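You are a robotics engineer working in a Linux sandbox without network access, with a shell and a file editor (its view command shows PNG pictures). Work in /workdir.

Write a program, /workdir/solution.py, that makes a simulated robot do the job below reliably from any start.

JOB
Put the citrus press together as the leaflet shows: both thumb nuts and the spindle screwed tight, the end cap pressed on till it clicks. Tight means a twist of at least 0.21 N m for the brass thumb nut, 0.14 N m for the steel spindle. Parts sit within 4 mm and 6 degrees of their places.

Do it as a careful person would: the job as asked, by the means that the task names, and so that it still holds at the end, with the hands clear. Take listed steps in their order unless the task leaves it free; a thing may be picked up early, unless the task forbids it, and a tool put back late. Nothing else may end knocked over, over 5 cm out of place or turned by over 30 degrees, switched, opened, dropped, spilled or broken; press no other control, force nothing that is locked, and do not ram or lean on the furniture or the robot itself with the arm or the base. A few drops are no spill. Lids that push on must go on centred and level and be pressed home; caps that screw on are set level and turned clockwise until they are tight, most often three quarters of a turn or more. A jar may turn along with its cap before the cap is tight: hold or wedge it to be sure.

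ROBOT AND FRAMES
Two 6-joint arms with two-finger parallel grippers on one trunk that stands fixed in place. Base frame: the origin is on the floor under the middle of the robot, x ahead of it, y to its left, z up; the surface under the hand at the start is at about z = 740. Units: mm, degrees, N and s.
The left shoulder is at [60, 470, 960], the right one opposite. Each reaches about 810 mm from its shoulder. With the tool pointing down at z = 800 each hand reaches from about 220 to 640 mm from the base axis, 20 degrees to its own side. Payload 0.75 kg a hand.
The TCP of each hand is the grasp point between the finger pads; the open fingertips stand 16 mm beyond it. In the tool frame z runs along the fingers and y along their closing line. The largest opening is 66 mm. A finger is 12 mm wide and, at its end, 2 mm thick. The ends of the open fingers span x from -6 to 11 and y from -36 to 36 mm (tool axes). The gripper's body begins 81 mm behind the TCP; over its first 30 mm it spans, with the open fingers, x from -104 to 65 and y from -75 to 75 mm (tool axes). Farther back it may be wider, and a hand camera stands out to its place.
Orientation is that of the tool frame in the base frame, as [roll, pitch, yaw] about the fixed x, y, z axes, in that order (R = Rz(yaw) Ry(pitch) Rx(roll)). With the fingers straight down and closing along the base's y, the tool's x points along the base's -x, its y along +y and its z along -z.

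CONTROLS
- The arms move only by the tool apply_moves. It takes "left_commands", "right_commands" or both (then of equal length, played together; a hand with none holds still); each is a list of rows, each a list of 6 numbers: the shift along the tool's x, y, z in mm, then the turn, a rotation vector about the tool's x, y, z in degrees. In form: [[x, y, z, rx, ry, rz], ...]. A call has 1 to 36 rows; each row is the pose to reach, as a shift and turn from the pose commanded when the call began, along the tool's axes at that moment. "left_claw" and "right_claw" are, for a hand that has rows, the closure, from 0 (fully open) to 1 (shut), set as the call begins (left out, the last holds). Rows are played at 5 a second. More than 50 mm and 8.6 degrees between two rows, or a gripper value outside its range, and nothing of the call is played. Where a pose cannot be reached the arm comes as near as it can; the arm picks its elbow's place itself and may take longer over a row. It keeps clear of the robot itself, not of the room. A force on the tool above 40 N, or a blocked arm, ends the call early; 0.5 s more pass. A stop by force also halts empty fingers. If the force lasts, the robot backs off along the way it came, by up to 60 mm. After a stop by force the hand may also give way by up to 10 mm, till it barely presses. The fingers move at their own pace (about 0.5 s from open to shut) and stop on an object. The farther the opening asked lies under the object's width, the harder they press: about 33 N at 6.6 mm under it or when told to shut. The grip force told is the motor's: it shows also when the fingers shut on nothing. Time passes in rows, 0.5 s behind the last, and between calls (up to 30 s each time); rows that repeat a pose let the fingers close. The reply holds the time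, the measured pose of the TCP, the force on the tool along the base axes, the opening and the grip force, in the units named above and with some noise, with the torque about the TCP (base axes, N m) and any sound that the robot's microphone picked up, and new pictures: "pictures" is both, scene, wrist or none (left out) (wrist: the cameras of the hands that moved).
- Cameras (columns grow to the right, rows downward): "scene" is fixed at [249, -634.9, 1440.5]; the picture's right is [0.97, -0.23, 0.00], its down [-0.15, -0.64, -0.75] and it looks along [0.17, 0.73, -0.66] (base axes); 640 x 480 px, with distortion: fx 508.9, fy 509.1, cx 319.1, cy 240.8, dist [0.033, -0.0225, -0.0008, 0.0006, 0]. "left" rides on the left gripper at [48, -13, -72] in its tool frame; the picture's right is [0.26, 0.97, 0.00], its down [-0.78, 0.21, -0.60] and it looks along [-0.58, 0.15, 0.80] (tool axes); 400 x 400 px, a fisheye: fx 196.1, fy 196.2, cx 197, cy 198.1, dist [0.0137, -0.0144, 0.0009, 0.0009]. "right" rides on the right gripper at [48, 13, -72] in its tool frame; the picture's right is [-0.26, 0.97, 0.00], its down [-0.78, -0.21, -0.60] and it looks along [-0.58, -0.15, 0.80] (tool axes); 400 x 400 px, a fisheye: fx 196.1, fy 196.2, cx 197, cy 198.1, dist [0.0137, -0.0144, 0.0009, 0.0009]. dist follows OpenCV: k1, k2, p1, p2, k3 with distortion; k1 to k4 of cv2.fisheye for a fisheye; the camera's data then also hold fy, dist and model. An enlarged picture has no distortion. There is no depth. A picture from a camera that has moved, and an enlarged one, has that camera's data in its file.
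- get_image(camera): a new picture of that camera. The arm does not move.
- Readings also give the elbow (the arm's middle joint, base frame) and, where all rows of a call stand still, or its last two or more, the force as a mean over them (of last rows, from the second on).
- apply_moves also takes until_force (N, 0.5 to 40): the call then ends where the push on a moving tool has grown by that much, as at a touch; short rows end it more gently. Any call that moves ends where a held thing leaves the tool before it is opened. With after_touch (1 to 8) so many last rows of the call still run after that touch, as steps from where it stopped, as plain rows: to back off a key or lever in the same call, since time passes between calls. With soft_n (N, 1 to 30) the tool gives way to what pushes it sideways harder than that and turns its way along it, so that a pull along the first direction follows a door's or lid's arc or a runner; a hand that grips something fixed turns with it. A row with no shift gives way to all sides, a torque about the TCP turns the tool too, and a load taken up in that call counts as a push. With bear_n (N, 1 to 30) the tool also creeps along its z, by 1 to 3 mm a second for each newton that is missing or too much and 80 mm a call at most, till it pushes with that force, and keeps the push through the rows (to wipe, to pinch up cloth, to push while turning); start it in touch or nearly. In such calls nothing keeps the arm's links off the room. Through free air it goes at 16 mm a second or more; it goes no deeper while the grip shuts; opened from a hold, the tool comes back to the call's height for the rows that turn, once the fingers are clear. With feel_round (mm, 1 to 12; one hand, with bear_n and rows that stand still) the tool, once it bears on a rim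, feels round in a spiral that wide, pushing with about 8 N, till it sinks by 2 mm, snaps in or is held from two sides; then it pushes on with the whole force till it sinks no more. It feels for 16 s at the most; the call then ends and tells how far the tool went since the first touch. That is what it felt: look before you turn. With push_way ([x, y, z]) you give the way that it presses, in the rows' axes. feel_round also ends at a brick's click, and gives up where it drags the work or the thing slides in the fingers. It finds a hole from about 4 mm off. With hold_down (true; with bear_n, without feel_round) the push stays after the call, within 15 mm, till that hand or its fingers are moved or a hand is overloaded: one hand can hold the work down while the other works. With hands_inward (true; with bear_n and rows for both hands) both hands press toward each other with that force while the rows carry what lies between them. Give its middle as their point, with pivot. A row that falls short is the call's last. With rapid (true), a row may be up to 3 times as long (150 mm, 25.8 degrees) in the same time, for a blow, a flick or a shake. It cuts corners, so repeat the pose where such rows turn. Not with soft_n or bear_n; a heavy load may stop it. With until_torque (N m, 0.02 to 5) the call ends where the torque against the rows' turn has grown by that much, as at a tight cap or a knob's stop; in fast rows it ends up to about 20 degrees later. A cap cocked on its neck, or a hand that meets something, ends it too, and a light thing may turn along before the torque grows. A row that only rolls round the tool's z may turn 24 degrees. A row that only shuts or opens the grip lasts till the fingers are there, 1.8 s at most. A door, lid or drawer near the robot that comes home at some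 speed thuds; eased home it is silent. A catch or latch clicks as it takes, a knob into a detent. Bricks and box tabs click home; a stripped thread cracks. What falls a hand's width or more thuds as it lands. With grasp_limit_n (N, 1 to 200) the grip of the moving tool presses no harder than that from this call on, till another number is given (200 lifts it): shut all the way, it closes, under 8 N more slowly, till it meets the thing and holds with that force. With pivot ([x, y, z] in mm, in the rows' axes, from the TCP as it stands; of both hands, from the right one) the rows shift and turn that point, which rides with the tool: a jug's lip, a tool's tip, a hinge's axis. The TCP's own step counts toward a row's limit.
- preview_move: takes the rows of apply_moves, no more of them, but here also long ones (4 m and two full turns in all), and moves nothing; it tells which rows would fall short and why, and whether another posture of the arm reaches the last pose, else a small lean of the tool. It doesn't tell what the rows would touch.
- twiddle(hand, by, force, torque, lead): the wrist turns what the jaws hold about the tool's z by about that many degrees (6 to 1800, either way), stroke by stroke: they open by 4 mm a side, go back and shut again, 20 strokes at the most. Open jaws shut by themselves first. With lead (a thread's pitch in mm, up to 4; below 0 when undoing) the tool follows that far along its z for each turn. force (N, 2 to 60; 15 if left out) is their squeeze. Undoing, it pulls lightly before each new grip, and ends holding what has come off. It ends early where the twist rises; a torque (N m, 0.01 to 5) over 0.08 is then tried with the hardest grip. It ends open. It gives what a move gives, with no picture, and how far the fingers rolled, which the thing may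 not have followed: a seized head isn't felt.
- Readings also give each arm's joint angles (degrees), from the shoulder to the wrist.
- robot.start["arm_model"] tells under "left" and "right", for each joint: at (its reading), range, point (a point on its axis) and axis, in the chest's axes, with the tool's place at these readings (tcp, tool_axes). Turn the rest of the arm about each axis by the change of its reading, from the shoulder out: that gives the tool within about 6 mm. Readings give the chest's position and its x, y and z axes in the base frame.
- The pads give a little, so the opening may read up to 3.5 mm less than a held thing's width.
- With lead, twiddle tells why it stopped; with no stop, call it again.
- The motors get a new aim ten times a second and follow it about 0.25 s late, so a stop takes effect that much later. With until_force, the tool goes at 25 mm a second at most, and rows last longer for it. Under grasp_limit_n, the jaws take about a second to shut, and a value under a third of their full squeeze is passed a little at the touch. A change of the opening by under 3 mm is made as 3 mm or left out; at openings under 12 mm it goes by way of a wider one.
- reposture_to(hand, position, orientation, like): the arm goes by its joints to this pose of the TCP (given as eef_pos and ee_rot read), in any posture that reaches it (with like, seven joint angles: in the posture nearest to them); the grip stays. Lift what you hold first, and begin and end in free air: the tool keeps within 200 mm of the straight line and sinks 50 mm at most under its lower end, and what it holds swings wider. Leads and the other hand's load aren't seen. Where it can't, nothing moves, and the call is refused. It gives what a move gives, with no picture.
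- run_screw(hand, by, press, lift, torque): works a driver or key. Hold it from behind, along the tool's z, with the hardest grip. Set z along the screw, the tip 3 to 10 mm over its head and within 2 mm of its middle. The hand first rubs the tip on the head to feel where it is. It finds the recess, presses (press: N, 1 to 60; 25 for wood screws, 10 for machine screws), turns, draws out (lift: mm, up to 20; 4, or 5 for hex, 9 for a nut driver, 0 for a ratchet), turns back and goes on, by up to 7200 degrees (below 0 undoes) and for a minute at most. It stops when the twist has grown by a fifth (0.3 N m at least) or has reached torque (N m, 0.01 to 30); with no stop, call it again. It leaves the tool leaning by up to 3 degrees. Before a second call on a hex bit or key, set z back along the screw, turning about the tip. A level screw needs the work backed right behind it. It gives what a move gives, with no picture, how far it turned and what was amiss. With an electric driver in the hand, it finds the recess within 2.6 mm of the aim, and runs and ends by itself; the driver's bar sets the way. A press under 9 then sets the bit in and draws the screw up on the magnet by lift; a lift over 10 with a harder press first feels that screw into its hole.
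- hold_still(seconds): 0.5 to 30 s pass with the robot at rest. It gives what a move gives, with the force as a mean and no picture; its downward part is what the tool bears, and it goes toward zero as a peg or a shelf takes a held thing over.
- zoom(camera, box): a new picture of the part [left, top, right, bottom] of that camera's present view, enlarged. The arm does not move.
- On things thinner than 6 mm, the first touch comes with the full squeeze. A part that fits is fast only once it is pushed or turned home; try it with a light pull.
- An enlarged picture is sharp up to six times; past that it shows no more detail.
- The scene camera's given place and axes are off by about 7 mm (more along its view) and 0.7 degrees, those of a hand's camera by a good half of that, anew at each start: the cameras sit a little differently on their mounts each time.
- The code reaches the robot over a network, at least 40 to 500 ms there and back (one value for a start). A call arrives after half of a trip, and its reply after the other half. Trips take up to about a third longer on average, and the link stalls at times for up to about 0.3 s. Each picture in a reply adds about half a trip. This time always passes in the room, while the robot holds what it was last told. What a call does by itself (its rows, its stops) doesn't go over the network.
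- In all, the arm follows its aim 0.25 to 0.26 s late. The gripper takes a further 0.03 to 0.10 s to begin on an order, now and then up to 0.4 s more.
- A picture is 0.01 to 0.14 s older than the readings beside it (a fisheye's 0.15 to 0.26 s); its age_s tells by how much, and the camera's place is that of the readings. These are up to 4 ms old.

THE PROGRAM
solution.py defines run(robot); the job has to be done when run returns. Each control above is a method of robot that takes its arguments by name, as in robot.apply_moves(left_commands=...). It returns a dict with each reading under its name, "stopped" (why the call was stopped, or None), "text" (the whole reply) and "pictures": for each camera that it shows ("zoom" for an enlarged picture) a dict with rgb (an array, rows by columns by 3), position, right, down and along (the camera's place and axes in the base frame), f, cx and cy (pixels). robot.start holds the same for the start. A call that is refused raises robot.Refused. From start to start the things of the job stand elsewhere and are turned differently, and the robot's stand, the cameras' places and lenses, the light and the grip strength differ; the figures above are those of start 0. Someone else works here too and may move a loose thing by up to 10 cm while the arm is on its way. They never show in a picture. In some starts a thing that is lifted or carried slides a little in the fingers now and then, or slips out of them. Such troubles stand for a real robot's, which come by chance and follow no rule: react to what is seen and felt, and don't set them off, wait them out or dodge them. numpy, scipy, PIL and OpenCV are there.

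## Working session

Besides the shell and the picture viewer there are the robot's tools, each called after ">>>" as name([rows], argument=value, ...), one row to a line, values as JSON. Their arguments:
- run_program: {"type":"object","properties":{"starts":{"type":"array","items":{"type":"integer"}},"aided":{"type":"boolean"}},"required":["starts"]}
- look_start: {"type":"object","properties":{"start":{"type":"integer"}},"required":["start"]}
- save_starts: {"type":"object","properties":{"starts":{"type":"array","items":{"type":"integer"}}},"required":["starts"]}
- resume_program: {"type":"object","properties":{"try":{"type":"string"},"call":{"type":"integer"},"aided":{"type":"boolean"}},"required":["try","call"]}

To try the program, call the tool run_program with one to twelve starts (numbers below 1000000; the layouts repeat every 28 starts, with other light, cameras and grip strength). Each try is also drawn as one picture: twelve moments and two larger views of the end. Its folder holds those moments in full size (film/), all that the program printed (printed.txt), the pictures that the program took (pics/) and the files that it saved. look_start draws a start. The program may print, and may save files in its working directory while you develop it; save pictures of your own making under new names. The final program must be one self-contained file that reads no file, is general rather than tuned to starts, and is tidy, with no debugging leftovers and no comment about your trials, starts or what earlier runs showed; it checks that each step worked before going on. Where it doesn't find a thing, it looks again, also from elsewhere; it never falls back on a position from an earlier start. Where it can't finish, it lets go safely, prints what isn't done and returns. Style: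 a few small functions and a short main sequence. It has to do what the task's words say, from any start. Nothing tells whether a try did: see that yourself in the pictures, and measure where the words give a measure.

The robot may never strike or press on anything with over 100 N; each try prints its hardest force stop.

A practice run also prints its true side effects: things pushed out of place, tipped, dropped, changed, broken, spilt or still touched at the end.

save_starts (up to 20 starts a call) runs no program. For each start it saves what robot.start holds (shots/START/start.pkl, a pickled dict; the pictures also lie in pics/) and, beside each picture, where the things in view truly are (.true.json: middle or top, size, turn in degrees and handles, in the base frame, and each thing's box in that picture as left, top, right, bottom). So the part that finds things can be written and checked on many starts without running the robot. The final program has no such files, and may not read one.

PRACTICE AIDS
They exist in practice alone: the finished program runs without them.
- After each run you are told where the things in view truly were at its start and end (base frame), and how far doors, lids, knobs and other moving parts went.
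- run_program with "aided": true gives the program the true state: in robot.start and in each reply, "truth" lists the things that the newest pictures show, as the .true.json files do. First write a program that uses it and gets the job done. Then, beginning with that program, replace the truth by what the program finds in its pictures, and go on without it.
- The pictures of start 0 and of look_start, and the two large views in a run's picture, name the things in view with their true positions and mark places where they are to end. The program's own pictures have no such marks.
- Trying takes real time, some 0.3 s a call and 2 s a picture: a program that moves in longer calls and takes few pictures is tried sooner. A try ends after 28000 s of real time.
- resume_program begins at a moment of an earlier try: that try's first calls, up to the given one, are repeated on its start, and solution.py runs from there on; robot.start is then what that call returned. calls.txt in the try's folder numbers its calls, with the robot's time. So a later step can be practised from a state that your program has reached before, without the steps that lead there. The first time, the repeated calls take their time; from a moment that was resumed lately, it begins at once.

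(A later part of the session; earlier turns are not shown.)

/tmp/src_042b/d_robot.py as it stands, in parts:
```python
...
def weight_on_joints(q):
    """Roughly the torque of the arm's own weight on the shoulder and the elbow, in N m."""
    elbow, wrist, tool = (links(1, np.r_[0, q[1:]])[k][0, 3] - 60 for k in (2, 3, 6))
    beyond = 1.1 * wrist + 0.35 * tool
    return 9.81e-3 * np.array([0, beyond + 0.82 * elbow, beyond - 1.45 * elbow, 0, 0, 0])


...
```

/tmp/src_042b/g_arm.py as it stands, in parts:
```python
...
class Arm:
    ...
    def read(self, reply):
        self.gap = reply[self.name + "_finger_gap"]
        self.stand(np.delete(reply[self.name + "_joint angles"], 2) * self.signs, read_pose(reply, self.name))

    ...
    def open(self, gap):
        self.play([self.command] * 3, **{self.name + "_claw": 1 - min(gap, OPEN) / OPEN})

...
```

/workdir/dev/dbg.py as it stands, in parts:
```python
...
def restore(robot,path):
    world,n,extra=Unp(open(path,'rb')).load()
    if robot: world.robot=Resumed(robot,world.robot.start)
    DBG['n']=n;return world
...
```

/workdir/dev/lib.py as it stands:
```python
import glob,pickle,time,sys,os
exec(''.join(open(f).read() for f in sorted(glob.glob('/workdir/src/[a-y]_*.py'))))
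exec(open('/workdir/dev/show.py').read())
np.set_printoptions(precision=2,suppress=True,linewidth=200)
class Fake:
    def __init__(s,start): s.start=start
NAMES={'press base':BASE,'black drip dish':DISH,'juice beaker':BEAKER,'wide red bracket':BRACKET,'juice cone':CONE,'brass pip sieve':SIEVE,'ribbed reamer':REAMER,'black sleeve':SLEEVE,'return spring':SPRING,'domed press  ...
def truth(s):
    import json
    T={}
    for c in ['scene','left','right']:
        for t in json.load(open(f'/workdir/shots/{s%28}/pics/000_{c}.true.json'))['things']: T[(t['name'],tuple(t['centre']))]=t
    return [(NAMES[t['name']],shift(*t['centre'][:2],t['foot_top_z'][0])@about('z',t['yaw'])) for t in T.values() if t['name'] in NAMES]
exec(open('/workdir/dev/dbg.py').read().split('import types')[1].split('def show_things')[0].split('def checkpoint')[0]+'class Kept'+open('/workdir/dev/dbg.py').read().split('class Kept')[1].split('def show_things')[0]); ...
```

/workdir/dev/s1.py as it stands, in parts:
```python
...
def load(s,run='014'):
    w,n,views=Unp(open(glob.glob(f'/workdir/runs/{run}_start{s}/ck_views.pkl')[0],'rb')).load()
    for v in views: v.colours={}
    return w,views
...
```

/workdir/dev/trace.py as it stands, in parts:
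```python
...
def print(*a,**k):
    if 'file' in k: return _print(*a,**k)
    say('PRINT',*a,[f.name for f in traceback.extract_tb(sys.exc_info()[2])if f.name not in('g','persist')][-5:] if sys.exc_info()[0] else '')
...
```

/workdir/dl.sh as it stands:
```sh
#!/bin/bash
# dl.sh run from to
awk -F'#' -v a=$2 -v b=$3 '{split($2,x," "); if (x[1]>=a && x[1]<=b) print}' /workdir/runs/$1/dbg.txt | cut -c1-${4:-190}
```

View /workdir/runs/042_start64/film.png

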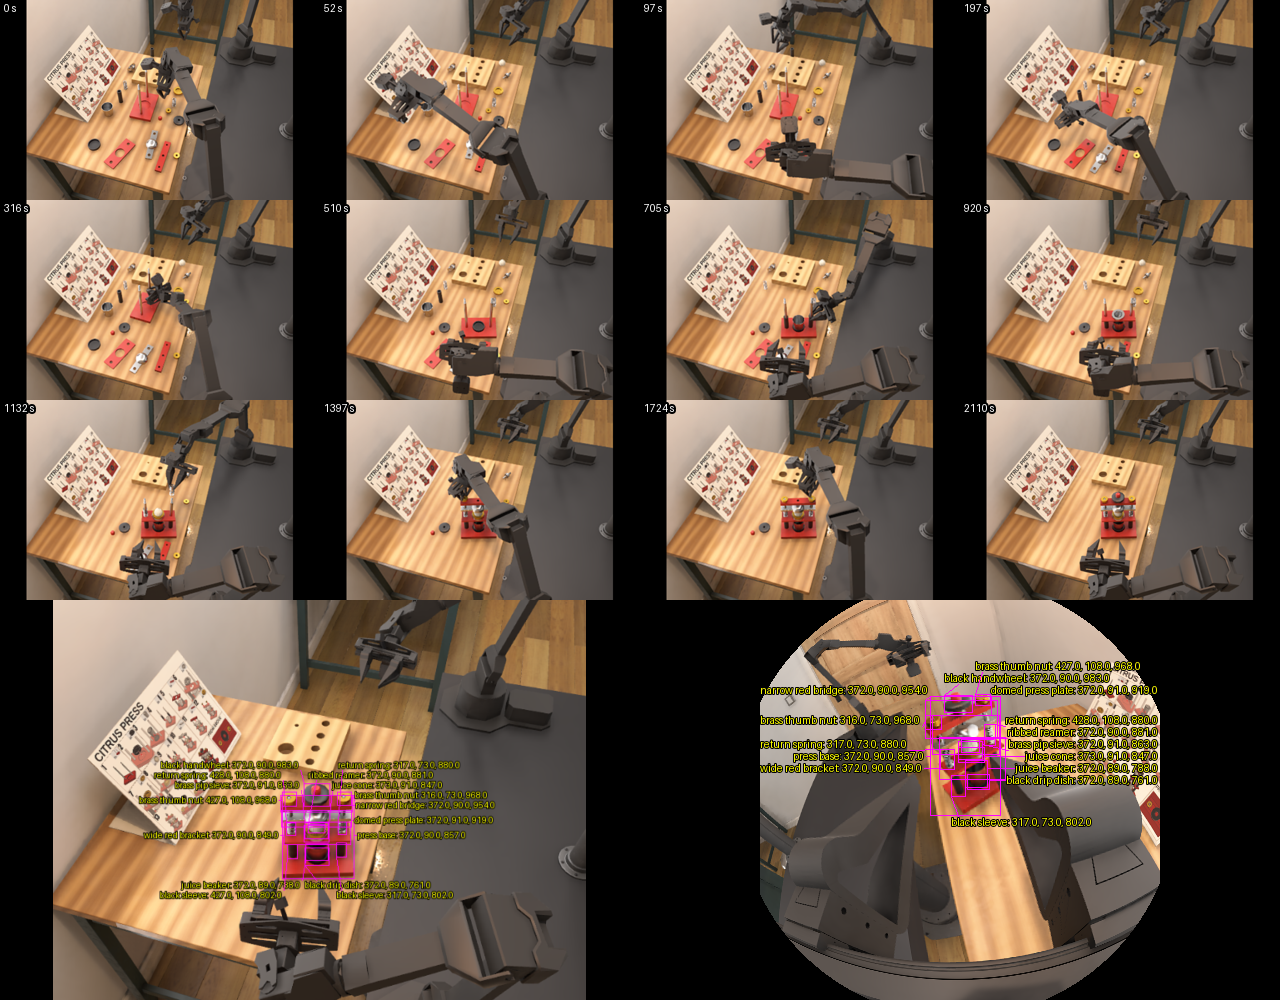

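```bash
cd /workdir; cat src/d_robot.py | sed -n 1,102p; cat /tmp/q.py; python3 /tmp/q.py 042_start74 133 143 | cut -c1-220
```

```text
# ---------------------------------------------------------------- the robot's build
# Joints: waist, shoulder, elbow, forearm roll, wrist, hand roll.

SIDES = {"left": 1, "right": -1}
UPPER_ARM, ELBOW_BEND, FOREARM, HAND = 305.85, 11.23, 300.0, 199.7
JOINT_RANGE = np.array([[-175, -104, 2, -175, -105, -175], [175, 70, 178, 175, 126, 175]])
JOINT_AXES = [2, 1, 1, 2, 1, 2]
OPEN = 66.0
FINGERTIP = 16.0
PAD = shift(2, 0, 11)  # where the fingers hold a small thing
ARM_HULLS = {1: box((-35, 35), (-30, 30), (0, 320)), 2: box((-28, 28), (-38, 38), (-30, 300)),
             4: box((-25, 25), (-30, 30), (-20, 70))}
PLATFORM = box((-250, 180), (-620, 620), (780, 835))


def shoulder(side):
    return np.array([60.0, 470.0 * side, 960.0])


def links(side, q):
    """The frames of the six joints and of the tool."""
    frames = [shift(*shoulder(side)) @ about("z", q[0])]
    for length, axis, turn in ((0, "y", q[1] + ELBOW_BEND), (UPPER_ARM, "y", q[2] - ELBOW_BEND),
                               (FOREARM, "z", q[3]), (0, "y", q[4]), (0, "z", q[5]), (HAND, "z", 0)):
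        frames.append(frames[-1] @ shift(z=length) @ about(axis, turn))
    return frames


def tool_at(side, q):
    return links(side, q)[-1]


def jacobian(side, q):
    """The tool's twist for a degree of each joint."""
    *frames, tool = links(side, q)
    return np.array([transfer(inv(F) @ tool)[:, 3 + axis] for F, axis in zip(frames, JOINT_AXES)]).T


def postures(side, T):
    """Both sets of joint angles, elbow up, that put the tool at T, or as near as the arm is long."""
    wrist = T[:3, 3] - HAND * T[:3, 2] - shoulder(side)
    bend = np.arccos(np.clip((wrist @ wrist - UPPER_ARM ** 2 - FOREARM ** 2) / (2 * UPPER_ARM * FOREARM), -1, 1))
    raised = angle(wrist, UP) - np.degrees(np.arctan2(FOREARM * np.sin(bend), UPPER_ARM + FOREARM * np.cos(bend)))
    R = inv(about("z", heading(wrist)) @ about("y", raised + np.degrees(bend))) @ T
    q = np.array([heading(wrist), raised - ELBOW_BEND, np.degrees(bend) + ELBOW_BEND,
                  heading(R[:2, 2]), angle(R[:3, 2], UP), heading([-R[2, 0], R[2, 1]])])
    flipped = np.r_[q[:3], q[3] % 360 - 180, -q[4], q[5] % 360 - 180]
    return [q, flipped]


def weight_on_joints(q):
    """Roughly the torque of the arm's own weight on the shoulder and the elbow, in N m."""
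    elbow, wrist, tool = (links(1, np.r_[0, q[1:]])[k][0, 3] - 60 for k in (2, 3, 6))
    beyond = 1.1 * wrist + 0.35 * tool
    return 9.81e-3 * np.array([0, beyond + 0.82 * elbow, beyond - 1.45 * elbow, 0, 0, 0])


def ease(q):
    """How far the joints are from their stops, from a stretched elbow and from a straight wrist."""
    return min(*(q - JOINT_RANGE[0]), *(JOINT_RANGE[1] - q), q[2] - ELBOW_BEND - 10, abs(q[4]))


def straight(side, q, T, step=15):
    """Joint angles along the straight way from q to the tool pose T; None if the arm cannot go it."""
    start, path = tool_at(side, q), [q]
    way = twist(start, T)
    count = int(max(norm(way[:3]) / step, norm(way[3:]) / 4)) + 1
    for k in range(count):
        path.append(min(postures(side, moved(start, way * (k + 1) / count)), key=lambda q: norm(q - path[-1])))
    smooth = abs(np.diff(path, axis=0)).max() < 15 + step / 2
    return path[1:] if smooth and min(map(ease, path[1:])) > -6 else None


def sweep(side, route, pace=1.0):
    """Joint angles, a row apart, along straight legs between sets of joint angles."""
    path = []
    for start, end in itertools.pairwise(route):
        speeds = np.array([jacobian(side, q) @ (end - start) for q in np.linspace(start, end, 5)])
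        rows = max(norm(speeds[:, :3], axis=1).max() / 32, norm(speeds[:, 3:], axis=1).max() / 6, abs(end - start).max() / 9)
        path += list(np.linspace(start, end, int(rows / pace) + 2)[1:])
    return path


def finger(sign, gap):
    sections = (((-3, 11), (0, 2), FINGERTIP), ((-24, 32), (3, 22), -48), ((-16, 20), (3, 24), -82))
    return Hull([(x, sign * (gap / 2 + y), z) for xs, ys, z in sections for x in xs for y in ys])


@functools.cache
def gripper(side, gap):
    """The hand as convex pieces in the tool's frame: two fingers, rail, motor, lever and camera."""
    lever = [(x, y, z) for x, z in ((-104, -96), (-111, -128), (-62, -118), (-30, -125), (-30, -150)) for y in (-25, 25)]
    return [finger(1, gap), finger(-1, gap), box((-16, 20), (-75, 75), (-104, -81)),
            box((-32, 30), (-28, 28), (-165, -95)), Hull(lever), box((20, 68), (-side * 27, -side), (-92, -68))]


def arm_pieces(side, q, gap):
    """The whole arm as (pose, hull) pairs, the hand's first."""
    frames = links(side, q)
    return [(frames[6], hull) for hull in gripper(side, round(gap))] + [(frames[k], ARM_HULLS[k]) for k in ARM_HULLS]


import pickle,sys,numpy as np
np.set_printoptions(precision=1,suppress=True,linewidth=200)
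L=pickle.load(open(f'/workdir/runs/{sys.argv[1]}/log.pkl','rb'))
a,b=int(sys.argv[2]),int(sys.argv[3])
for c,k,before,r,n in L:
    if a<=n<=b:
        side='left' if 'left_commands' in k or k.get('hand')=='left' else 'right';i=side=='right'
        print(n,c,side,len(k.get(side+'_commands',[])),{x:y for x,y in k.items() if 'commands' not in x},'cmd',before[i][0],'read',before[i][1],'->',r[side+'_joint angles'],r[side+'_ft_force'],r[side+'_finger_gap'],r['time_s'])
        if len(sys.argv)>4: print('   ',r['text'][:int(sys.argv[4])])
134 apply_moves left 5 {} cmd [-26.4  61.6  27.2  -4.4  87.5  79.4] read [-26.3  61.9  28.8  -4.3  86.8  79.3] -> [26.5, 67.0, 0.0, 29.2, 4.0, 80.1, -77.3] [-9.5, 4.1, 3.6] 55.1 184.9
136 apply_moves left 5 {} cmd [-26.7  69.3  26.4  -3.9  81.4  76.8] read [-26.4  67.2  28.9  -4.   80.2  77.3] -> [26.7, 66.6, 0.0, 27.3, 3.7, 81.3, -77.0] [-15.0, 7.8, 6.0] 55.1 187.1
137 apply_moves left 7 {} cmd [-26.7  70.1  26.4  -3.9  81.4  76.8] read [-26.7  66.7  27.2  -3.7  81.3  77. ] -> [26.7, 66.8, 0.0, 28.7, 3.9, 81.1, -77.0] [-22.6, 11.2, 4.4] 55.1 189.3
138 apply_moves left 5 {} cmd [-26.5  70.1  27.4  -4.1  81.3  77.2] read [-26.7  66.8  28.7  -3.9  81.   77. ] -> [26.7, 66.7, 0.0, 27.6, 3.9, 81.0, -77.0] [-13.9, 7.4, 4.1] 55.1 191.1
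139 apply_moves left 6 {} cmd [-26.5  70.   26.8  -4.1  81.3  77.2] read [-26.7  66.7  27.8  -4.   81.   77. ] -> [26.6, 66.9, 0.0, 27.7, 4.1, 81.0, -77.1] [-13.4, 6.5, 4.0] 55.1 193.1
140 apply_moves left 6 {} cmd [-26.5  70.   27.   -4.   81.2  77.3] read [-26.6  66.9  27.7  -4.1  81.   77.1] -> [26.5, 67.1, 0.0, 29.1, 4.0, 80.4, -77.3] [-11.8, 6.4, 3.5] 55.1 195.2
141 apply_moves left 5 {} cmd [-26.5  70.   27.4  -3.9  81.2  77.3] read [-26.5  67.1  29.   -4.1  80.4  77.2] -> [26.5, 67.1, 0.0, 29.4, 3.9, 80.3, -77.2] [-11.2, 6.0, 3.6] 55.1 196.9
142 apply_moves left 4 {} cmd [-26.6  69.9  27.2  -3.9  81.3  76.9] read [-26.5  67.1  29.5  -3.9  80.3  77.2] -> [26.6, 66.5, 0.0, 27.8, 3.9, 81.6, -76.8] [-26.7, 14.0, 4.4] 55.1 198.4
143 apply_moves left 6 {} cmd [-26.6  69.9  27.   -4.1  81.5  76.8] read [-26.6  66.5  27.8  -4.   81.6  76.8] -> [26.6, 66.7, 0.0, 27.3, 4.1, 81.4, -77.2] [-15.7, 8.2, 5.4] 55.1 200.4
```

```bash
cd /workdir; cat src/g_arm.py
```

```text
# ---------------------------------------------------------------- the arms

STANCE_DOUBT = spread(1.1, 0.2)
SAG = 0.135  # a joint hangs this far below its command for each N m,
DRAG, DRAG_UNDER_LOAD = 0.1, 0.09  # and trails it by this much, and so much more for each N m


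def read_pose(reply, name):
    turn = Rotation.from_euler("xyz", reply[name + "_ee_rot"], degrees=True).as_rotvec()
    return pose(reply[name + "_eef_pos"], np.degrees(turn))


class Arm:
    """One arm. Its pose and joints are the true ones, as far as these are known."""

    def __init__(self, world, name):
        self.world, self.name, self.side = world, name, SIDES[name]
        belief, start = world.belief, world.robot.start
        self.signs = np.array([-self.side, 1, 1, -self.side, 1, -self.side])
        self.offsets = belief.define(JointErrors(), spread(3, 3))
        self.give = belief.define(JointErrors(), spread((0, 0.08, 0.08), 0))
        self.given_mount = inv(read_pose(start, name)) @ camera_pose(start["pictures"][name])
        self.mount = belief.define(Node(self.given_mount), spread(3, 0.4))
        self.wood = wood_tint([start["pictures"][name]["rgb"]])
        self.stances, self.held, self.hold, self.way_out = [], None, None, None
        self.read(start)
        self.lags, self.unsure = np.zeros((2, 6)), True
        self.command = self.commands_for(self.joints).mean(0)

    @property
    def other(self):
        return next(arm for arm in self.world.arms if arm is not self)

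    @property
    def pose(self):
        return self.stances[-1].pose

    @property
    def joints(self):
        return self.stances[-1].joints

    @property
    def reading(self):
        return self.stances[-1].reading

    def slopes(self):
        return self.stances[-1].slopes()

    def read(self, reply):
        self.gap = reply[self.name + "_finger_gap"]
        self.stand(np.delete(reply[self.name + "_joint angles"], 2) * self.signs, read_pose(reply, self.name))

    def stand(self, reading, read):
        """Starts a new stance where the tool has moved. Its error is like the last one's if that is near."""
        J = jacobian(self.side, reading) * np.repeat([1, 3], 3)[:, None]
        miss = twist(tool_at(self.side, reading), read) * np.repeat([1, 3], 3)
        reading = reading + np.linalg.solve(J.T @ J + 0.5 * np.eye(6), J.T @ miss)
        change = abs(reading - self.reading).max() if self.stances else np.inf
        if change > 0.02:
            kept, stance = np.exp(-change / 25), Stance(self, reading)
            slopes = {last: kept * np.eye(6) for last in self.stances[-1:]}
            for last in slopes:
                stance.correct(kept * twist(np.eye(4), last.local))
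            self.stances.append(self.world.belief.define(stance, (1 - kept ** 2) * STANCE_DOUBT, slopes))
            for old in self.stances[:-1]:
                if not old.looked or old in self.stances[:-10]:
                    self.stances.remove(old)
                    self.world.belief.forget(old)

    def commands_for(self, q):
        """The commands that should bring the joints to q from above and from below."""
        weight = weight_on_joints(q)
        drag = np.outer((-1, 1), DRAG + DRAG_UNDER_LOAD * abs(weight))
        return q - self.offsets.value - (self.give.value + SAG) * weight + drag + self.lags

    def act(self, control, command=None, **arguments):
        """Calls a control that leaves this command standing; without one it has to be guessed."""
        reply = self.world.call(control, **arguments)
        short = re.search(r"short by ([\d.]+) mm", reply["text"])
        if command is None or reply["stopped"] or short:
            self.unsure, command = True, self.commands_for(self.joints).mean(0)
        self.command = command
        for arm in self.world.arms if "now the measured one" in (reply["stopped"] or "") else ():
            arm.unsure, arm.command = True, arm.reading
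        if short and float(short[1]) > 8:
            raise FellShort(f"the {self.name} arm fell short")
        return reply

    def jump(self, command):
        """In free air: has the robot take the joints to a command near by."""
        T, like = tool_at(self.side, command), np.insert(command * self.signs, 2, 0)
        turn = Rotation.from_matrix(T[:3, :3]).as_euler("xyz", degrees=True)
        reply = self.act("reposture_to", command, hand=self.name, position=T[:3, 3].tolist(),
                         orientation=turn.tolist(), like=like.tolist())
        if reply["stopped"]:
            raise Trouble(reply["stopped"])
        self.unsure = False

    def play(self, commands, **options):
        """Plays commanded joint angles as rows."""
        start, rows, commands = tool_at(self.side, self.command), [], sweep(self.side, [self.command] + commands, 1.25)
        for k, q in enumerate(commands, 1):
            rows.append(twist(start, tool_at(self.side, q)).tolist())
            if k == len(commands) or len(rows) == 36 or norm(rows[-1][3:]) > 90:
                if why := self.act("apply_moves", q, **{self.name + "_commands": rows}, **options)["stopped"]:
                    raise Trouble(why)
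                start, rows = tool_at(self.side, self.command), []

    def let_slide(self, rows):
        """Allows for how the held thing may slide between the pads, and roll on them, in so many rows."""
        sliding = about_point(spread((0.3, 0.05, 0.3), (0.1, 0.7, 0.1)), inv(self.held.local) @ PAD)
        self.world.belief.loosen(self.held, rows * (sliding + spread(0, (0, 0, 0.4))))

    def follow(self, path, touching=False, **options):
        """Moves through these joint angles. In free air it learns from what it falls short."""
        low, high = self.commands_for(self.joints)
        rising, commands = ramp(self.command, low, np.maximum(high, low + 0.05)), []
        for before, q in itertools.pairwise([self.joints] + path):
            low, high = self.commands_for(q)
            rising = np.clip(rising + 12 * (q - before) / np.maximum(high - low, 0.2), 0, 1)
            commands.append(low + rising * (high - low))
        if self.held:
            self.let_slide(min(len(path), 16))
        self.play(commands + commands[-1:], **options)
        if abs(path[-1] - self.joints).max() > 20:
            self.act("hold_still", seconds=0.5)
            raise FellShort(f"the {self.name} arm went another way")
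        if self.unsure and not touching:
            self.command = self.command + self.joints - path[-1]
        elif not touching:
            self.lags = np.clip(self.lags + 0.25 * (path[-1] - self.joints) * [rising < 0.03, rising > 0.97], -0.6, 0.6)

    def go(self, *poses, step=20, touching=False, **options):
        """Moves the tool in straight lines through these poses."""
        path = [self.joints]
        for T in poses:
            leg = straight(self.side, path[-1], T @ inv(self.stances[-1].local), step)
            if leg is None:
                raise Trouble(f"the {self.name} arm cannot go there in a straight line")
            path += leg
        self.follow(path[1:], touching, **options)

    def fly(self, path):
        """Follows a path through free air, and has the robot confirm the command at its end.
        Rows may get stuck where the wrist is straight; a jump gets past that."""
        try:
            self.follow(path)
        except FellShort:
            if abs(self.reading[4]) > 6 or path[0][4] * path[-1][4] > 0:
                raise
            beyond = [q for q in path if q[4] * np.sign(path[-1][4]) > 12] or path[-1:]
            self.jump(self.commands_for(beyond[0]).mean(0))
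            self.follow(beyond)
        with contextlib.suppress(Refusal):
            self.jump(self.command)

    def open(self, gap):
        self.play([self.command] * 3, **{self.name + "_claw": 1 - min(gap, OPEN) / OPEN})

    def zoom(self, points):
        """A view of these points; None if they lie outside the camera's picture."""
        whole = self.world.robot.start["pictures"][self.name]
        size = np.array(np.shape(whole["rgb"])[1::-1])
        pixels = whole_view_pixels(whole, carry(inv(Camera(self).pose), points))
        low, high = np.clip(pixels.min(0), 0, size), np.clip(pixels.max(0), 0, size)
        if min(high - low) < 8:
            return None
        half = size * np.clip(max((high - low) / size), 1 / 6, 0.6) / 2
        middle = np.clip((low + high) / 2, half + 10, size - half - 10)
        reply = self.world.robot.zoom(camera=self.name, box=[int(v) for v in (*(middle - half), *(middle + half))])
        picture = reply["pictures"]["zoom"]
        self.stand(self.reading, camera_pose(picture) @ inv(self.given_mount))
        return View(picture, self)
```

```bash
cd /workdir; cat > /tmp/o2.py <<'EOF'
import sys,glob
exec(open('/workdir/dev/lib.py').read())
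st=pickle.load(open(sorted(glob.glob('/workdir/shots/*/start.pkl'))[0],'rb'))
print([j['range'] for j in st['arm_model']['left']['joints']] if 'joints' in st['arm_model']['left'] else st['arm_model']['left'])
for run in sorted(glob.glob('/workdir/runs/04[012]_start*')):
    try: w=restore(None,run+'/ck_survey.pkl'); L=pickle.load(open(run+'/log.pkl','rb'))
    except Exception as e: continue
    out=[]
    for arm in w.arms:
        R=np.array([r[arm.name+'_joint angles'] for c,k,b,r,n in L if arm.name+'_joint angles' in r])
        i=R[:,1].argmax();q=np.delete(R[i],2)*arm.signs
        true=q+arm.offsets.value+arm.give.value*weight_on_joints(q)
        out.append('%s max read %.1f true %.1f'%(arm.name[0],R[i,1],true[1]))
    print(run[-11:],*out,sep=' | ')
EOF
python3 /tmp/o2.py; sed -n 38,62p src/e_belief.py
```

```text
{'at': [41.6, 10.99, 0.0, 84.39, 0.11, 85.48, 41.42], 'range': [[-175.0, 175.0], [-104.0, 70.0], [0.0, 0.0], [2.0, 178.0], [-175.0, 175.0], [-105.0, 126.0], [-175.0, 175.0]], 'point': [[60.0, 470.0, -48.0], [60.0, 470.0, 0.0], [60.0, 470.0, 0.0], [146.5, 393.2, 283.1], [295.4, 261.0, 264.4], [369.8, 194.9, 255.0], [368.5, 195.8, 150.3]], 'axis': [[0.0, 0.0, -1.0], [0.6639, 0.7478, 0.0], [0.0, 0.0, 0.0], [0.6639, 0.7478, 0.0], [-0.7445, 0.661, 0.0938], [0.6638, 0.7479, -0.0018], [0.0125, -0.0086, 0.9999]], 'slides': [False, False, False, False, False, False, False], 'tcp': [367.4, 196.7, 55.3], 'tool_axes': [[-0.9999, 0.0021, 0.0117], [0.0022, 1.0, 0.0086], [-0.0117, 0.0086, -0.9999]]}
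040_start45 | l max read 65.1 true 65.1 | r max read 60.6 true 60.9
040_start47 | l max read 59.5 true 59.6 | r max read 58.6 true 58.3
040_start57 | l max read 68.2 true 68.4 | r max read 67.6 true 67.2
040_start59 | l max read 70.3 true 70.0 | r max read 55.5 true 55.4
040_start60 | l max read 69.6 true 69.6 | r max read 58.4 true 58.4
040_start61 | l max read 65.7 true 65.8 | r max read 60.0 true 60.1
040_start65 | l max read 59.7 true 59.9 | r max read 59.1 true 59.1
040_start66 | l max read 52.0 true 52.1 | r max read 53.9 true 53.7
040_start67 | l max read 68.6 true 68.7 | r max read 67.8 true 67.9
040_start68 | l max read 55.1 true 54.9 | r max read 61.2 true 61.1
040_start69 | l max read 66.5 true 66.4 | r max read 64.7 true 64.6
040_start99 | l max read 68.5 true 68.6 | r max read 58.1 true 57.8
041_start44 | l max read 64.6 true 64.6 | r max read 53.6 true 53.5
041_start46 | l max read 68.4 true 68.6 | r max read 51.5 true 51.6
041_start48 | l max read 66.5 true 66.5 | r max read 58.2 true 58.4
041_start49 | l max read 56.0 true 55.7 | r max read 51.0 true 50.7
041_start50 | l max read 65.7 true 65.6 | r max read 61.4 true 61.4
041_start51 | l max read 69.0 true 68.9 | r max read 58.6 true 58.4
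041_start52 | l max read 58.8 true 58.9 | r max read 62.1 true 61.8
041_start54 | l max read 68.5 true 68.7 | r max read 63.5 true 63.3
041_start55 | l max read 63.0 true 63.2 | r max read 50.7 true 50.5
041_start58 | l max read 63.9 true 64.2 | r max read 56.4 true 56.4
041_start70 | l max read 55.8 true 56.0 | r max read 66.5 true 66.3
042_start62 | l max read 61.7 true 61.8 | r max read 68.5 true 68.5
042_start63 | l max read 60.4 true 60.8 | r max read 62.0 true 61.9
042_start64 | l max read 59.6 true 60.0 | r max read 58.7 true 58.7
042_start72 | l max read 65.0 true 65.1 | r max read 53.8 true 53.8
042_start73 | l max read 68.1 true 68.1 | r max read 61.3 true 61.9
042_start74 | l max read 67.5 true 67.5 | r max read 51.6 true 51.7
042_start75 | l max read 59.5 true 59.7 | r max read 64.7 true 64.4
042_start77 | l max read 55.7 true 55.5 | r max read 54.8 true 54.8
042_start79 | l max read 68.2 true 68.1 | r max read 59.5 true 59.3
042_start80 | l max read 61.2 true 61.3 | r max read 51.1 true 50.9
042_start82 | l max read 56.6 true 56.8 | r max read 53.7 true 53.5
042_start83 | l max read 63.2 true 63.3 | r max read 60.9 true 60.6

class Stance(Node):
    """The true tool pose for one reading: the joints are off by a fixed amount and give under weight."""

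    def __init__(self, arm, reading):
        super().__init__()
        self.arm, self.reading, self.weight, self.looked = arm, reading, weight_on_joints(reading), False

    @property
    def joints(self):
        return self.reading + self.arm.offsets.value + self.arm.give.value * self.weight

    @property
    def pose(self):
        return tool_at(self.arm.side, self.joints) @ self.local

    def slopes(self):
        J = jacobian(self.arm.side, self.joints)
        return {self.arm.offsets: J, self.arm.give: J * self.weight, self: np.eye(6)}


def about_point(noise, T):
    """The noise of a node's twist, given as that of a frame at T on the node."""
    return transfer(inv(T)) @ noise @ transfer(inv(T)).T
```

```bash
cd /workdir; cat dev/lib.py | head -40; cat > /tmp/o3.py <<'EOF'
exec(open('/workdir/dev/lib.py').read())
for run in ('042_start74','042_start82','042_start77','040_start59','042_start75'):
    w=restore(None,f'/workdir/runs/{run}/ck_towed.pkl')
    for arm in w.arms: print(run,arm.name,arm.offsets.value.round(1),arm.give.value.round(2))
EOF
python3 /tmp/o3.py; grep -n "offs" runs/042_start74/dbg.txt | head -5; python3 /tmp/q.py 042_start82 1324 1327 300 | cut -c1-420; python3 /tmp/q.py 042_start77 339 341 300 | cut -c1-420;  python3 /tmp/q.py 042_start75 265 267 300 | cut -c1-420; python3 /tmp/q.py 042_start80 260 262 300 | cut -c1-420
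```

```text
import glob,pickle,time,sys,os
exec(''.join(open(f).read() for f in sorted(glob.glob('/workdir/src/[a-y]_*.py'))))
exec(open('/workdir/dev/show.py').read())
np.set_printoptions(precision=2,suppress=True,linewidth=200)
class Fake:
    def __init__(s,start): s.start=start
NAMES={'press base':BASE,'black drip dish':DISH,'juice beaker':BEAKER,'wide red bracket':BRACKET,'juice cone':CONE,'brass pip sieve':SIEVE,'ribbed reamer':REAMER,'black sleeve':SLEEVE,'return spring':SPRING,'domed press plate':PLATE,'narrow red bridge':BRIDGE,'black handwheel':WHEEL,'brass thumb nut':NUT,'steel spindle':SPINDLE}
def truth(s):
    import json
    T={}
    for c in ['scene','left','right']:
        for t in json.load(open(f'/workdir/shots/{s%28}/pics/000_{c}.true.json'))['things']: T[(t['name'],tuple(t['centre']))]=t
    return [(NAMES[t['name']],shift(*t['centre'][:2],t['foot_top_z'][0])@about('z',t['yaw'])) for t in T.values() if t['name'] in NAMES]
exec(open('/workdir/dev/dbg.py').read().split('import types')[1].split('def show_things')[0].split('def checkpoint')[0]+'class Kept'+open('/workdir/dev/dbg.py').read().split('class Kept')[1].split('def show_things')[0]);DBG={}
042_start74 left [-1.2 -0.4  0.2  4.5  2.4 -2. ] [ 0.    0.04 -0.04  0.    0.    0.  ]
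042_start74 right [-0.3  0.1 -0.3  2.   1.9  2.1] [ 0.   -0.   -0.02  0.    0.    0.  ]
042_start82 left [-1.1  0.2 -0.2  2.1 -2.8 -0.3] [ 0.   -0.01  0.03  0.    0.    0.  ]
042_start82 right [-1.1 -0.3  0.1  2.4 -0.7 -0.6] [ 0.    0.01 -0.01  0.    0.    0.  ]
042_start77 left [ 1.3 -0.3 -0.3 -2.8  0.1 -1.7] [0.   0.02 0.04 0.   0.   0.  ]
042_start77 right [-2.  -0.5  0.1  6.5 -1.6  3.6] [ 0.    0.04 -0.02  0.    0.    0.  ]
040_start59 left [ 0.  -0.2  0.3 -0.1 -1.2  1.1] [ 0.   -0.01 -0.02  0.    0.    0.  ]
040_start59 right [-0.6 -0.1  0.3  1.3 -1.3  0.5] [ 0.    0.   -0.02  0.    0.    0.  ]
042_start75 left [-2.5  0.4 -0.2  5.3 -3.9 -4. ] [ 0.   -0.01 -0.04  0.    0.    0.  ]
042_start75 right [-1.  -0.3  0.6  0.9 -1.   4.9] [ 0.    0.01 -0.03  0.    0.    0.  ]
204: 656.0 #422  WIGGLE drip dish offset [1.62 7.32 1.34] [ 1.57 -0.36  7.32]
208: 666.1 #425  wiggled drip dish offset [0.61 2.31 0.58] [ 0.38 -0.48  2.31]
211: 666.1 #427  gate 20 drip dish offset [ 1.46 -4.89  0.76] [ 1.37 -0.51 -4.89]
220: 686.7 #439 DONE drip dish offset [0. 0. 0.] [0. 0. 0.]
246: 730.9 #466  gate 29 beaker offset [ 1.48 -7.59  0.29] [ 1.48  0.01 -7.59]
1324 apply_moves left 2 {} cmd [ 21.5 -16.1 131.7 -72.4  92.3 -62. ] read [ 21.2 -15.7 132.  -72.   92.3 -61.9] -> [-22.1, -14.0, 0.0, 133.1, 74.8, 93.7, 59.1] [0.7, 0.6, 0.5] 66.0 2154.0
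    time_s: 2154.0
left_eef_pos: [327.7, 371.1, 1080.1]
left_ee_rot: [-179.2, -78.6, -79.6]
left_ft_force: [0.7, 0.6, 0.5]
left_ft_torque: [0.04, 0.04, 0.08]
left_finger_gap: 66.0
left_grasp_force: 0.1
left_joint angles: [-22.1, -14.0, 0.0, 133.1, 74.8, 93.7, 59.1]
left_elbow: [45.9, 463.8, 1265.0]
righ
1325 reposture_to left 0 {'hand': 'left', 'position': [327.4796971532003, 371.3924327971057, 1082.6902709870499], 'orientation': [-177.3289788403167, -79.25788186116188, -81.3051388328663], 'like': [-22.2878262429484, -14.075578350273187, 0.0, 133.11015056191673, 75.32115070288654, 94.11162629747845, 58.904776864899496]} cmd [ 22.3 -14.1 133.1 -75.3  94.1 -58.9] read [ 22.1 -13.9 133.  -74.8  93.7 -59.1] -> [-22.1, -
    time_s: 2154.9
left_eef_pos: [327.6, 371.1, 1079.9]
left_ee_rot: [-179.6, -78.6, -79.1]
left_ft_force: [1.5, 0.1, 0.8]
left_ft_torque: [0.09, -0.01, 0.06]
left_finger_gap: 66.0
left_grasp_force: 0.0
left_joint angles: [-22.1, -13.9, 0.0, 133.1, 74.8, 93.7, 59.1]
left_elbow: [46.8, 464.9, 1265.9]
rig
1326 apply_moves left 17 {} cmd [ 22.3 -14.1 133.1 -75.3  94.1 -58.9] read [ 22.1 -14.  133.1 -74.8  93.7 -59.2] -> [-4.9, -24.1, 0.0, 146.9, 20.6, 89.4, 46.1] [3.7, -3.6, 3.5] 65.5 2160.0
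    time_s: 2160.0
left_eef_pos: [150.3, 407.0, 937.5]
left_ee_rot: [167.3, -35.7, -118.7]
left_ft_force: [3.7, -3.6, 3.5]
left_ft_torque: [0.01, 0.16, 0.08]
left_finger_gap: 65.5
left_grasp_force: 0.1
left_joint angles: [-4.9, -24.1, 0.0, 146.9, 20.6, 89.4, 46.1]
left_elbow: [-8.2, 463.9, 1258.0]
left 
1327 apply_moves left 3 {'left_claw': np.float64(0.0)} cmd [  4.9 -24.3 146.6 -20.8  89.4 -46.1] read [  4.9 -24.1 146.9 -20.7  89.4 -46.1] -> [-4.9, -24.1, 0.0, 146.9, 20.6, 89.4, 46.1] [4.1, -2.9, 5.0] 65.5 2161.3
    time_s: 2161.3
left_eef_pos: [150.1, 407.1, 937.3]
left_ee_rot: [167.2, -35.6, -118.6]
left_ft_force: [4.1, -2.9, 5.0]
left_mean force: [4.1, -3.16, 3.99]
left_ft_torque: [0.12, 0.26, 0.01]
left_finger_gap: 65.5
left_grasp_force: 0.1
left_joint angles: [-4.9, -24.1, 0.0, 146.9, 20.6, 89.4, 46.1]
lef
339 apply_moves left 2 {} cmd [-49.6  37.2 137.9  13.1 -67.8   1.5] read [-49.6  38.  138.1  13.1 -67.6   1.5] -> [49.7, 38.0, 0.0, 138.1, -13.1, -67.7, -1.5] [12.2, 0.3, -0.8] 7.4 560.7
    time_s: 560.7
left_eef_pos: [310.6, 110.2, 797.0]
left_ee_rot: [172.9, 71.3, 110.1]
left_ft_force: [12.2, 0.3, -0.8]
left_ft_torque: [-0.01, -0.18, -0.01]
left_finger_gap: 7.4
left_grasp_force: 33.2
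left_joint angles: [49.7, 38.0, 0.0, 138.1, -13.1, -67.7, -1.5]
left_elbow: [210.1, 293.0, 1160.1]
ri
340 apply_moves left 3 {'left_claw': np.float64(0.4545454545454546)} cmd [-49.6  37.2 137.9  13.1 -67.9   1.5] read [-49.7  38.  138.2  13.1 -67.7   1.5] -> [51.5, 38.0, 0.0, 138.4, -13.4, -67.7, -1.4] [7.6, 0.1, -4.1] 37.3 562.2
    time_s: 562.2
left_eef_pos: [297.4, 103.1, 796.1]
left_ee_rot: [173.3, 71.2, 108.4]
left_ft_force: [7.6, 0.1, -4.1]
left_mean force: [6.98, 0.2, -4.14]
left_ft_torque: [-0.02, -0.04, -0.12]
left_finger_gap: 37.3
left_grasp_force: 3.0
left_joint angles: [51.5, 38.0, 0.0, 138.4, -13.4, -67.7, -1.4]
le
341 apply_moves left 6 {} cmd [-49.6  37.2 137.9  13.1 -67.9   1.5] read [-51.5  38.1 138.4  13.3 -67.8   1.4] -> [51.5, 38.0, 0.0, 138.4, -13.4, -67.7, -1.4] [7.5, -0.5, -4.5] 37.3 563.1
    time_s: 563.1
left_eef_pos: [297.3, 103.1, 796.1]
left_ee_rot: [173.3, 71.2, 108.4]
left_ft_force: [7.5, -0.5, -4.5]
left_ft_torque: [0.0, -0.05, -0.17]
left_finger_gap: 37.3
left_grasp_force: 2.8
left_joint angles: [51.5, 38.0, 0.0, 138.4, -13.4, -67.7, -1.4]
left_elbow: [204.1, 289.0, 1160.0]
left
265 apply_moves left 25 {} cmd [-32.8  27.5  81.4  97.4 -39.4 -80. ] read [-32.7  29.6  81.4  97.7 -39.3 -79.9] -> [32.8, 49.6, 0.0, 85.1, -72.2, -39.4, 45.4] [-2.2, 2.3, 2.0] 36.3 387.7
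    time_s: 387.7
left_eef_pos: [513.5, 34.4, 817.1]
left_ee_rot: [174.7, 66.0, 100.0]
left_ft_force: [-2.2, 2.3, 2.0]
left_ft_torque: [0.12, -0.03, 0.01]
left_finger_gap: 36.3
left_grasp_force: 0.1
left_joint angles: [32.8, 49.6, 0.0, 85.1, -72.2, -39.4, 45.4]
left_elbow: [285.0, 325.1, 1108.9]
right_e
266 apply_moves left 2 {} cmd [-32.7  49.   84.5  71.9 -39.5 -45.5] read [-32.8  49.6  85.1  72.2 -39.5 -45.4] -> [32.7, 49.6, 0.0, 84.8, -72.7, -39.2, 46.0] [0.4, 0.6, -2.2] 36.3 388.7
    time_s: 388.7
left_eef_pos: [515.5, 34.8, 817.7]
left_ee_rot: [174.8, 65.9, 100.3]
left_ft_force: [0.4, 0.6, -2.2]
left_ft_torque: [-0.11, 0.01, -0.05]
left_finger_gap: 36.3
left_grasp_force: 0.0
left_joint angles: [32.7, 49.6, 0.0, 84.8, -72.7, -39.2, 46.0]
left_elbow: [284.9, 326.0, 1108.9]
right_
267 apply_moves left 4 {'grasp_limit_n': 200, 'left_claw': 1} cmd [-32.5  47.4  84.4  72.2 -39.3 -45.8] read [-32.7  49.6  84.8  72.6 -39.2 -45.9] -> [33.0, 49.5, 0.0, 84.8, -72.9, -39.0, 46.3] [-0.6, 0.3, 0.5] 6.5 390.8
    time_s: 390.8
left_eef_pos: [513.4, 32.8, 817.5]
left_ee_rot: [175.1, 65.7, 100.4]
left_ft_force: [-0.6, 0.3, 0.5]
left_mean force: [-0.53, -0.1, -0.56]
left_ft_torque: [0.14, 0.06, -0.04]
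left_finger_gap: 6.5
left_grasp_force: 27.8
left_joint angles: [33.0, 49.5, 0.0, 84.8, -72.9, -39.0, 46.3]
left
260 apply_moves left 2 {} cmd [-42.7  48.8  83.6  32.  -19.8 -29.7] read [-37.8  50.6  83.1  32.7 -19.2 -30.4] -> [38.6, 48.6, 0.0, 87.7, -24.4, -20.5, 22.9] [15.6, 0.5, -0.3] 9.0 396.2
    time_s: 396.2
left_eef_pos: [547.5, 43.7, 805.7]
left_ee_rot: [-171.8, 62.5, 141.3]
left_ft_force: [15.6, 0.5, -0.3]
left_ft_torque: [0.16, -0.03, 0.1]
left_finger_gap: 9.0
left_grasp_force: 32.6
left_joint angles: [38.6, 48.6, 0.0, 87.7, -24.4, -20.5, 22.9]
left_elbow: [267.0, 305.1, 1114.1]
right_
261 apply_moves left 2 {} cmd [-44.9  46.9  88.   24.5 -21.  -23.2] read [-38.6  48.6  87.7  24.3 -20.5 -22.9] -> [39.9, 47.1, 0.0, 91.6, -17.1, -21.8, 17.0] [1.0, -3.5, -0.5] 9.0 397.9
    time_s: 397.9
left_eef_pos: [532.9, 46.5, 803.4]
left_ee_rot: [-171.6, 62.2, 142.5]
left_ft_force: [1.0, -3.5, -0.5]
left_ft_torque: [0.02, 0.02, 0.09]
left_finger_gap: 9.0
left_grasp_force: 33.1
left_joint angles: [39.9, 47.1, 0.0, 91.6, -17.1, -21.8, 17.0]
left_elbow: [259.8, 303.3, 1121.1]
right_
262 apply_moves left 2 {} cmd [-39.9  47.1  91.5  17.1 -21.8 -17.1] read [-39.9  47.1  91.5  17.1 -21.8 -17.1] -> [39.9, 47.1, 0.0, 91.6, -16.8, -21.8, 16.8] [3.7, -5.6, -8.1] 9.0 399.0
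    time_s: 399.0
left_eef_pos: [532.8, 46.4, 803.2]
left_ee_rot: [-171.6, 62.2, 142.5]
left_ft_force: [3.7, -5.6, -8.1]
left_ft_torque: [-0.17, -0.11, 0.06]
left_finger_gap: 9.0
left_grasp_force: 33.1
left_joint angles: [39.9, 47.1, 0.0, 91.6, -16.8, -21.8, 16.8]
left_elbow: [259.8, 303.3, 1121.1]
righ
```

```bash
cd /workdir; ls runs/042_start74/film | head -20; ls runs/042_start74/pics | wc -l; python3 /tmp/q.py 042_start74 136 137 900 | cut -c1-300 | grep -v right_; ./dl.sh 042_start74 146 175 170 | grep -v "look"
```

```text
00_0s.png
01_53s.png
02_106s.png
03_228s.png
04_393s.png
05_629s.png
06_914s.png
07_1127s.png
08_1387s.png
09_1797s.png
10_2212s.png
11_2701s.png
1318
136 apply_moves left 5 {} cmd [-26.7  69.3  26.4  -3.9  81.4  76.8] read [-26.4  67.2  28.9  -4.   80.2  77.3] -> [26.7, 66.6, 0.0, 27.3, 3.7, 81.3, -77.0] [-15.0, 7.8, 6.0] 55.1 187.1
    time_s: 187.1
left_eef_pos: [604.0, 182.3, 805.1]
left_ee_rot: [176.2, 4.7, 76.6]
left_ft_force: [-15.0, 7.8, 6.0]
left_ft_torque: [-0.03, 0.11, -0.01]
left_finger_gap: 55.1
left_grasp_force: 31.3
left_joint angles: [26.7, 66.6, 0.0, 27.3, 3.7, 81.3, -77.0]
left_elbow: [327.1, 336.0, 1023.9]
left joints allow a turn about the tool's z of: [90.0, -250.0]
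chest position: [0.2, 0.1, 960.0]
chest axes: [[1.0, 0.0, 0.0], [0.0, 1.0, 0.0], [0.0, 0.0, 1.0]]
137 apply_moves left 7 {} cmd [-26.7  70.1  26.4  -3.9  81.4  76.8] read [-26.7  66.7  27.2  -3.7  81.3  77. ] -> [26.7, 66.8, 0.0, 28.7, 3.9, 81.1, -77.0] [-22.6, 11.2, 4.4] 55.1 189.3
    time_s: 189.3
left_eef_pos: [598.9, 184.1, 795.9]
left_ee_rot: [177.5, 4.6, 76.7]
left_ft_force: [-22.6, 11.2, 4.4]
left_ft_torque: [0.02, -0.05, -0.03]
left_finger_gap: 55.1
left_grasp_force: 30.5
left_joint angles: [26.7, 66.8, 0.0, 28.7, 3.9, 81.1, -77.0]
left_elbow: [327.0, 336.0, 1023.0]
left joints allow a turn about the tool's z of: [90.0, -250.0]
chest position: [0.2, 0.1, 960.0]
chest axes: [[1.0, 0.0, 0.0], [0.0, 1.0, 0.0], [0.0, 0.0, 1.0]]
 210.2 #150     go l by [ -1.7   1.1 -74.5] err [-0.7  1.  -4.5] 0.83 F [ 0.  0. -1.] 
 212.5 #152     go l by [ -0.1  -1.6 -10. ] err [ 1.2 -1.2  3.3] 0.34 F [-2.  3. 13.] T
 216.0 #154     go l by [ 0.  0. 25.] err [ 0.1 -0.6  1.7] 0.48 F [-0. -0. -3.] 
 217.7 #155     go l by [-0.3  0.9 62. ] err [ 0.2 -0.   0.8] 0.20 F [-0.  1. -2.] 
 222.2 #157     follow l 15 to [ 10. -28. 128. -49.  71.  87.] dq [-0.6  0.1 -0.5  0.6  0.1 -0.6]
 223.2 #159   cal l 159 base 0.77 n715 s1.2
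 223.2 #160   cal r 160 base 0.83 n662 s0.7
 228.7 #163   cal l 163 base 0.76 n339 s1.1
 234.7 #173   cal l 173 base 0.85 n310 s0.6
```

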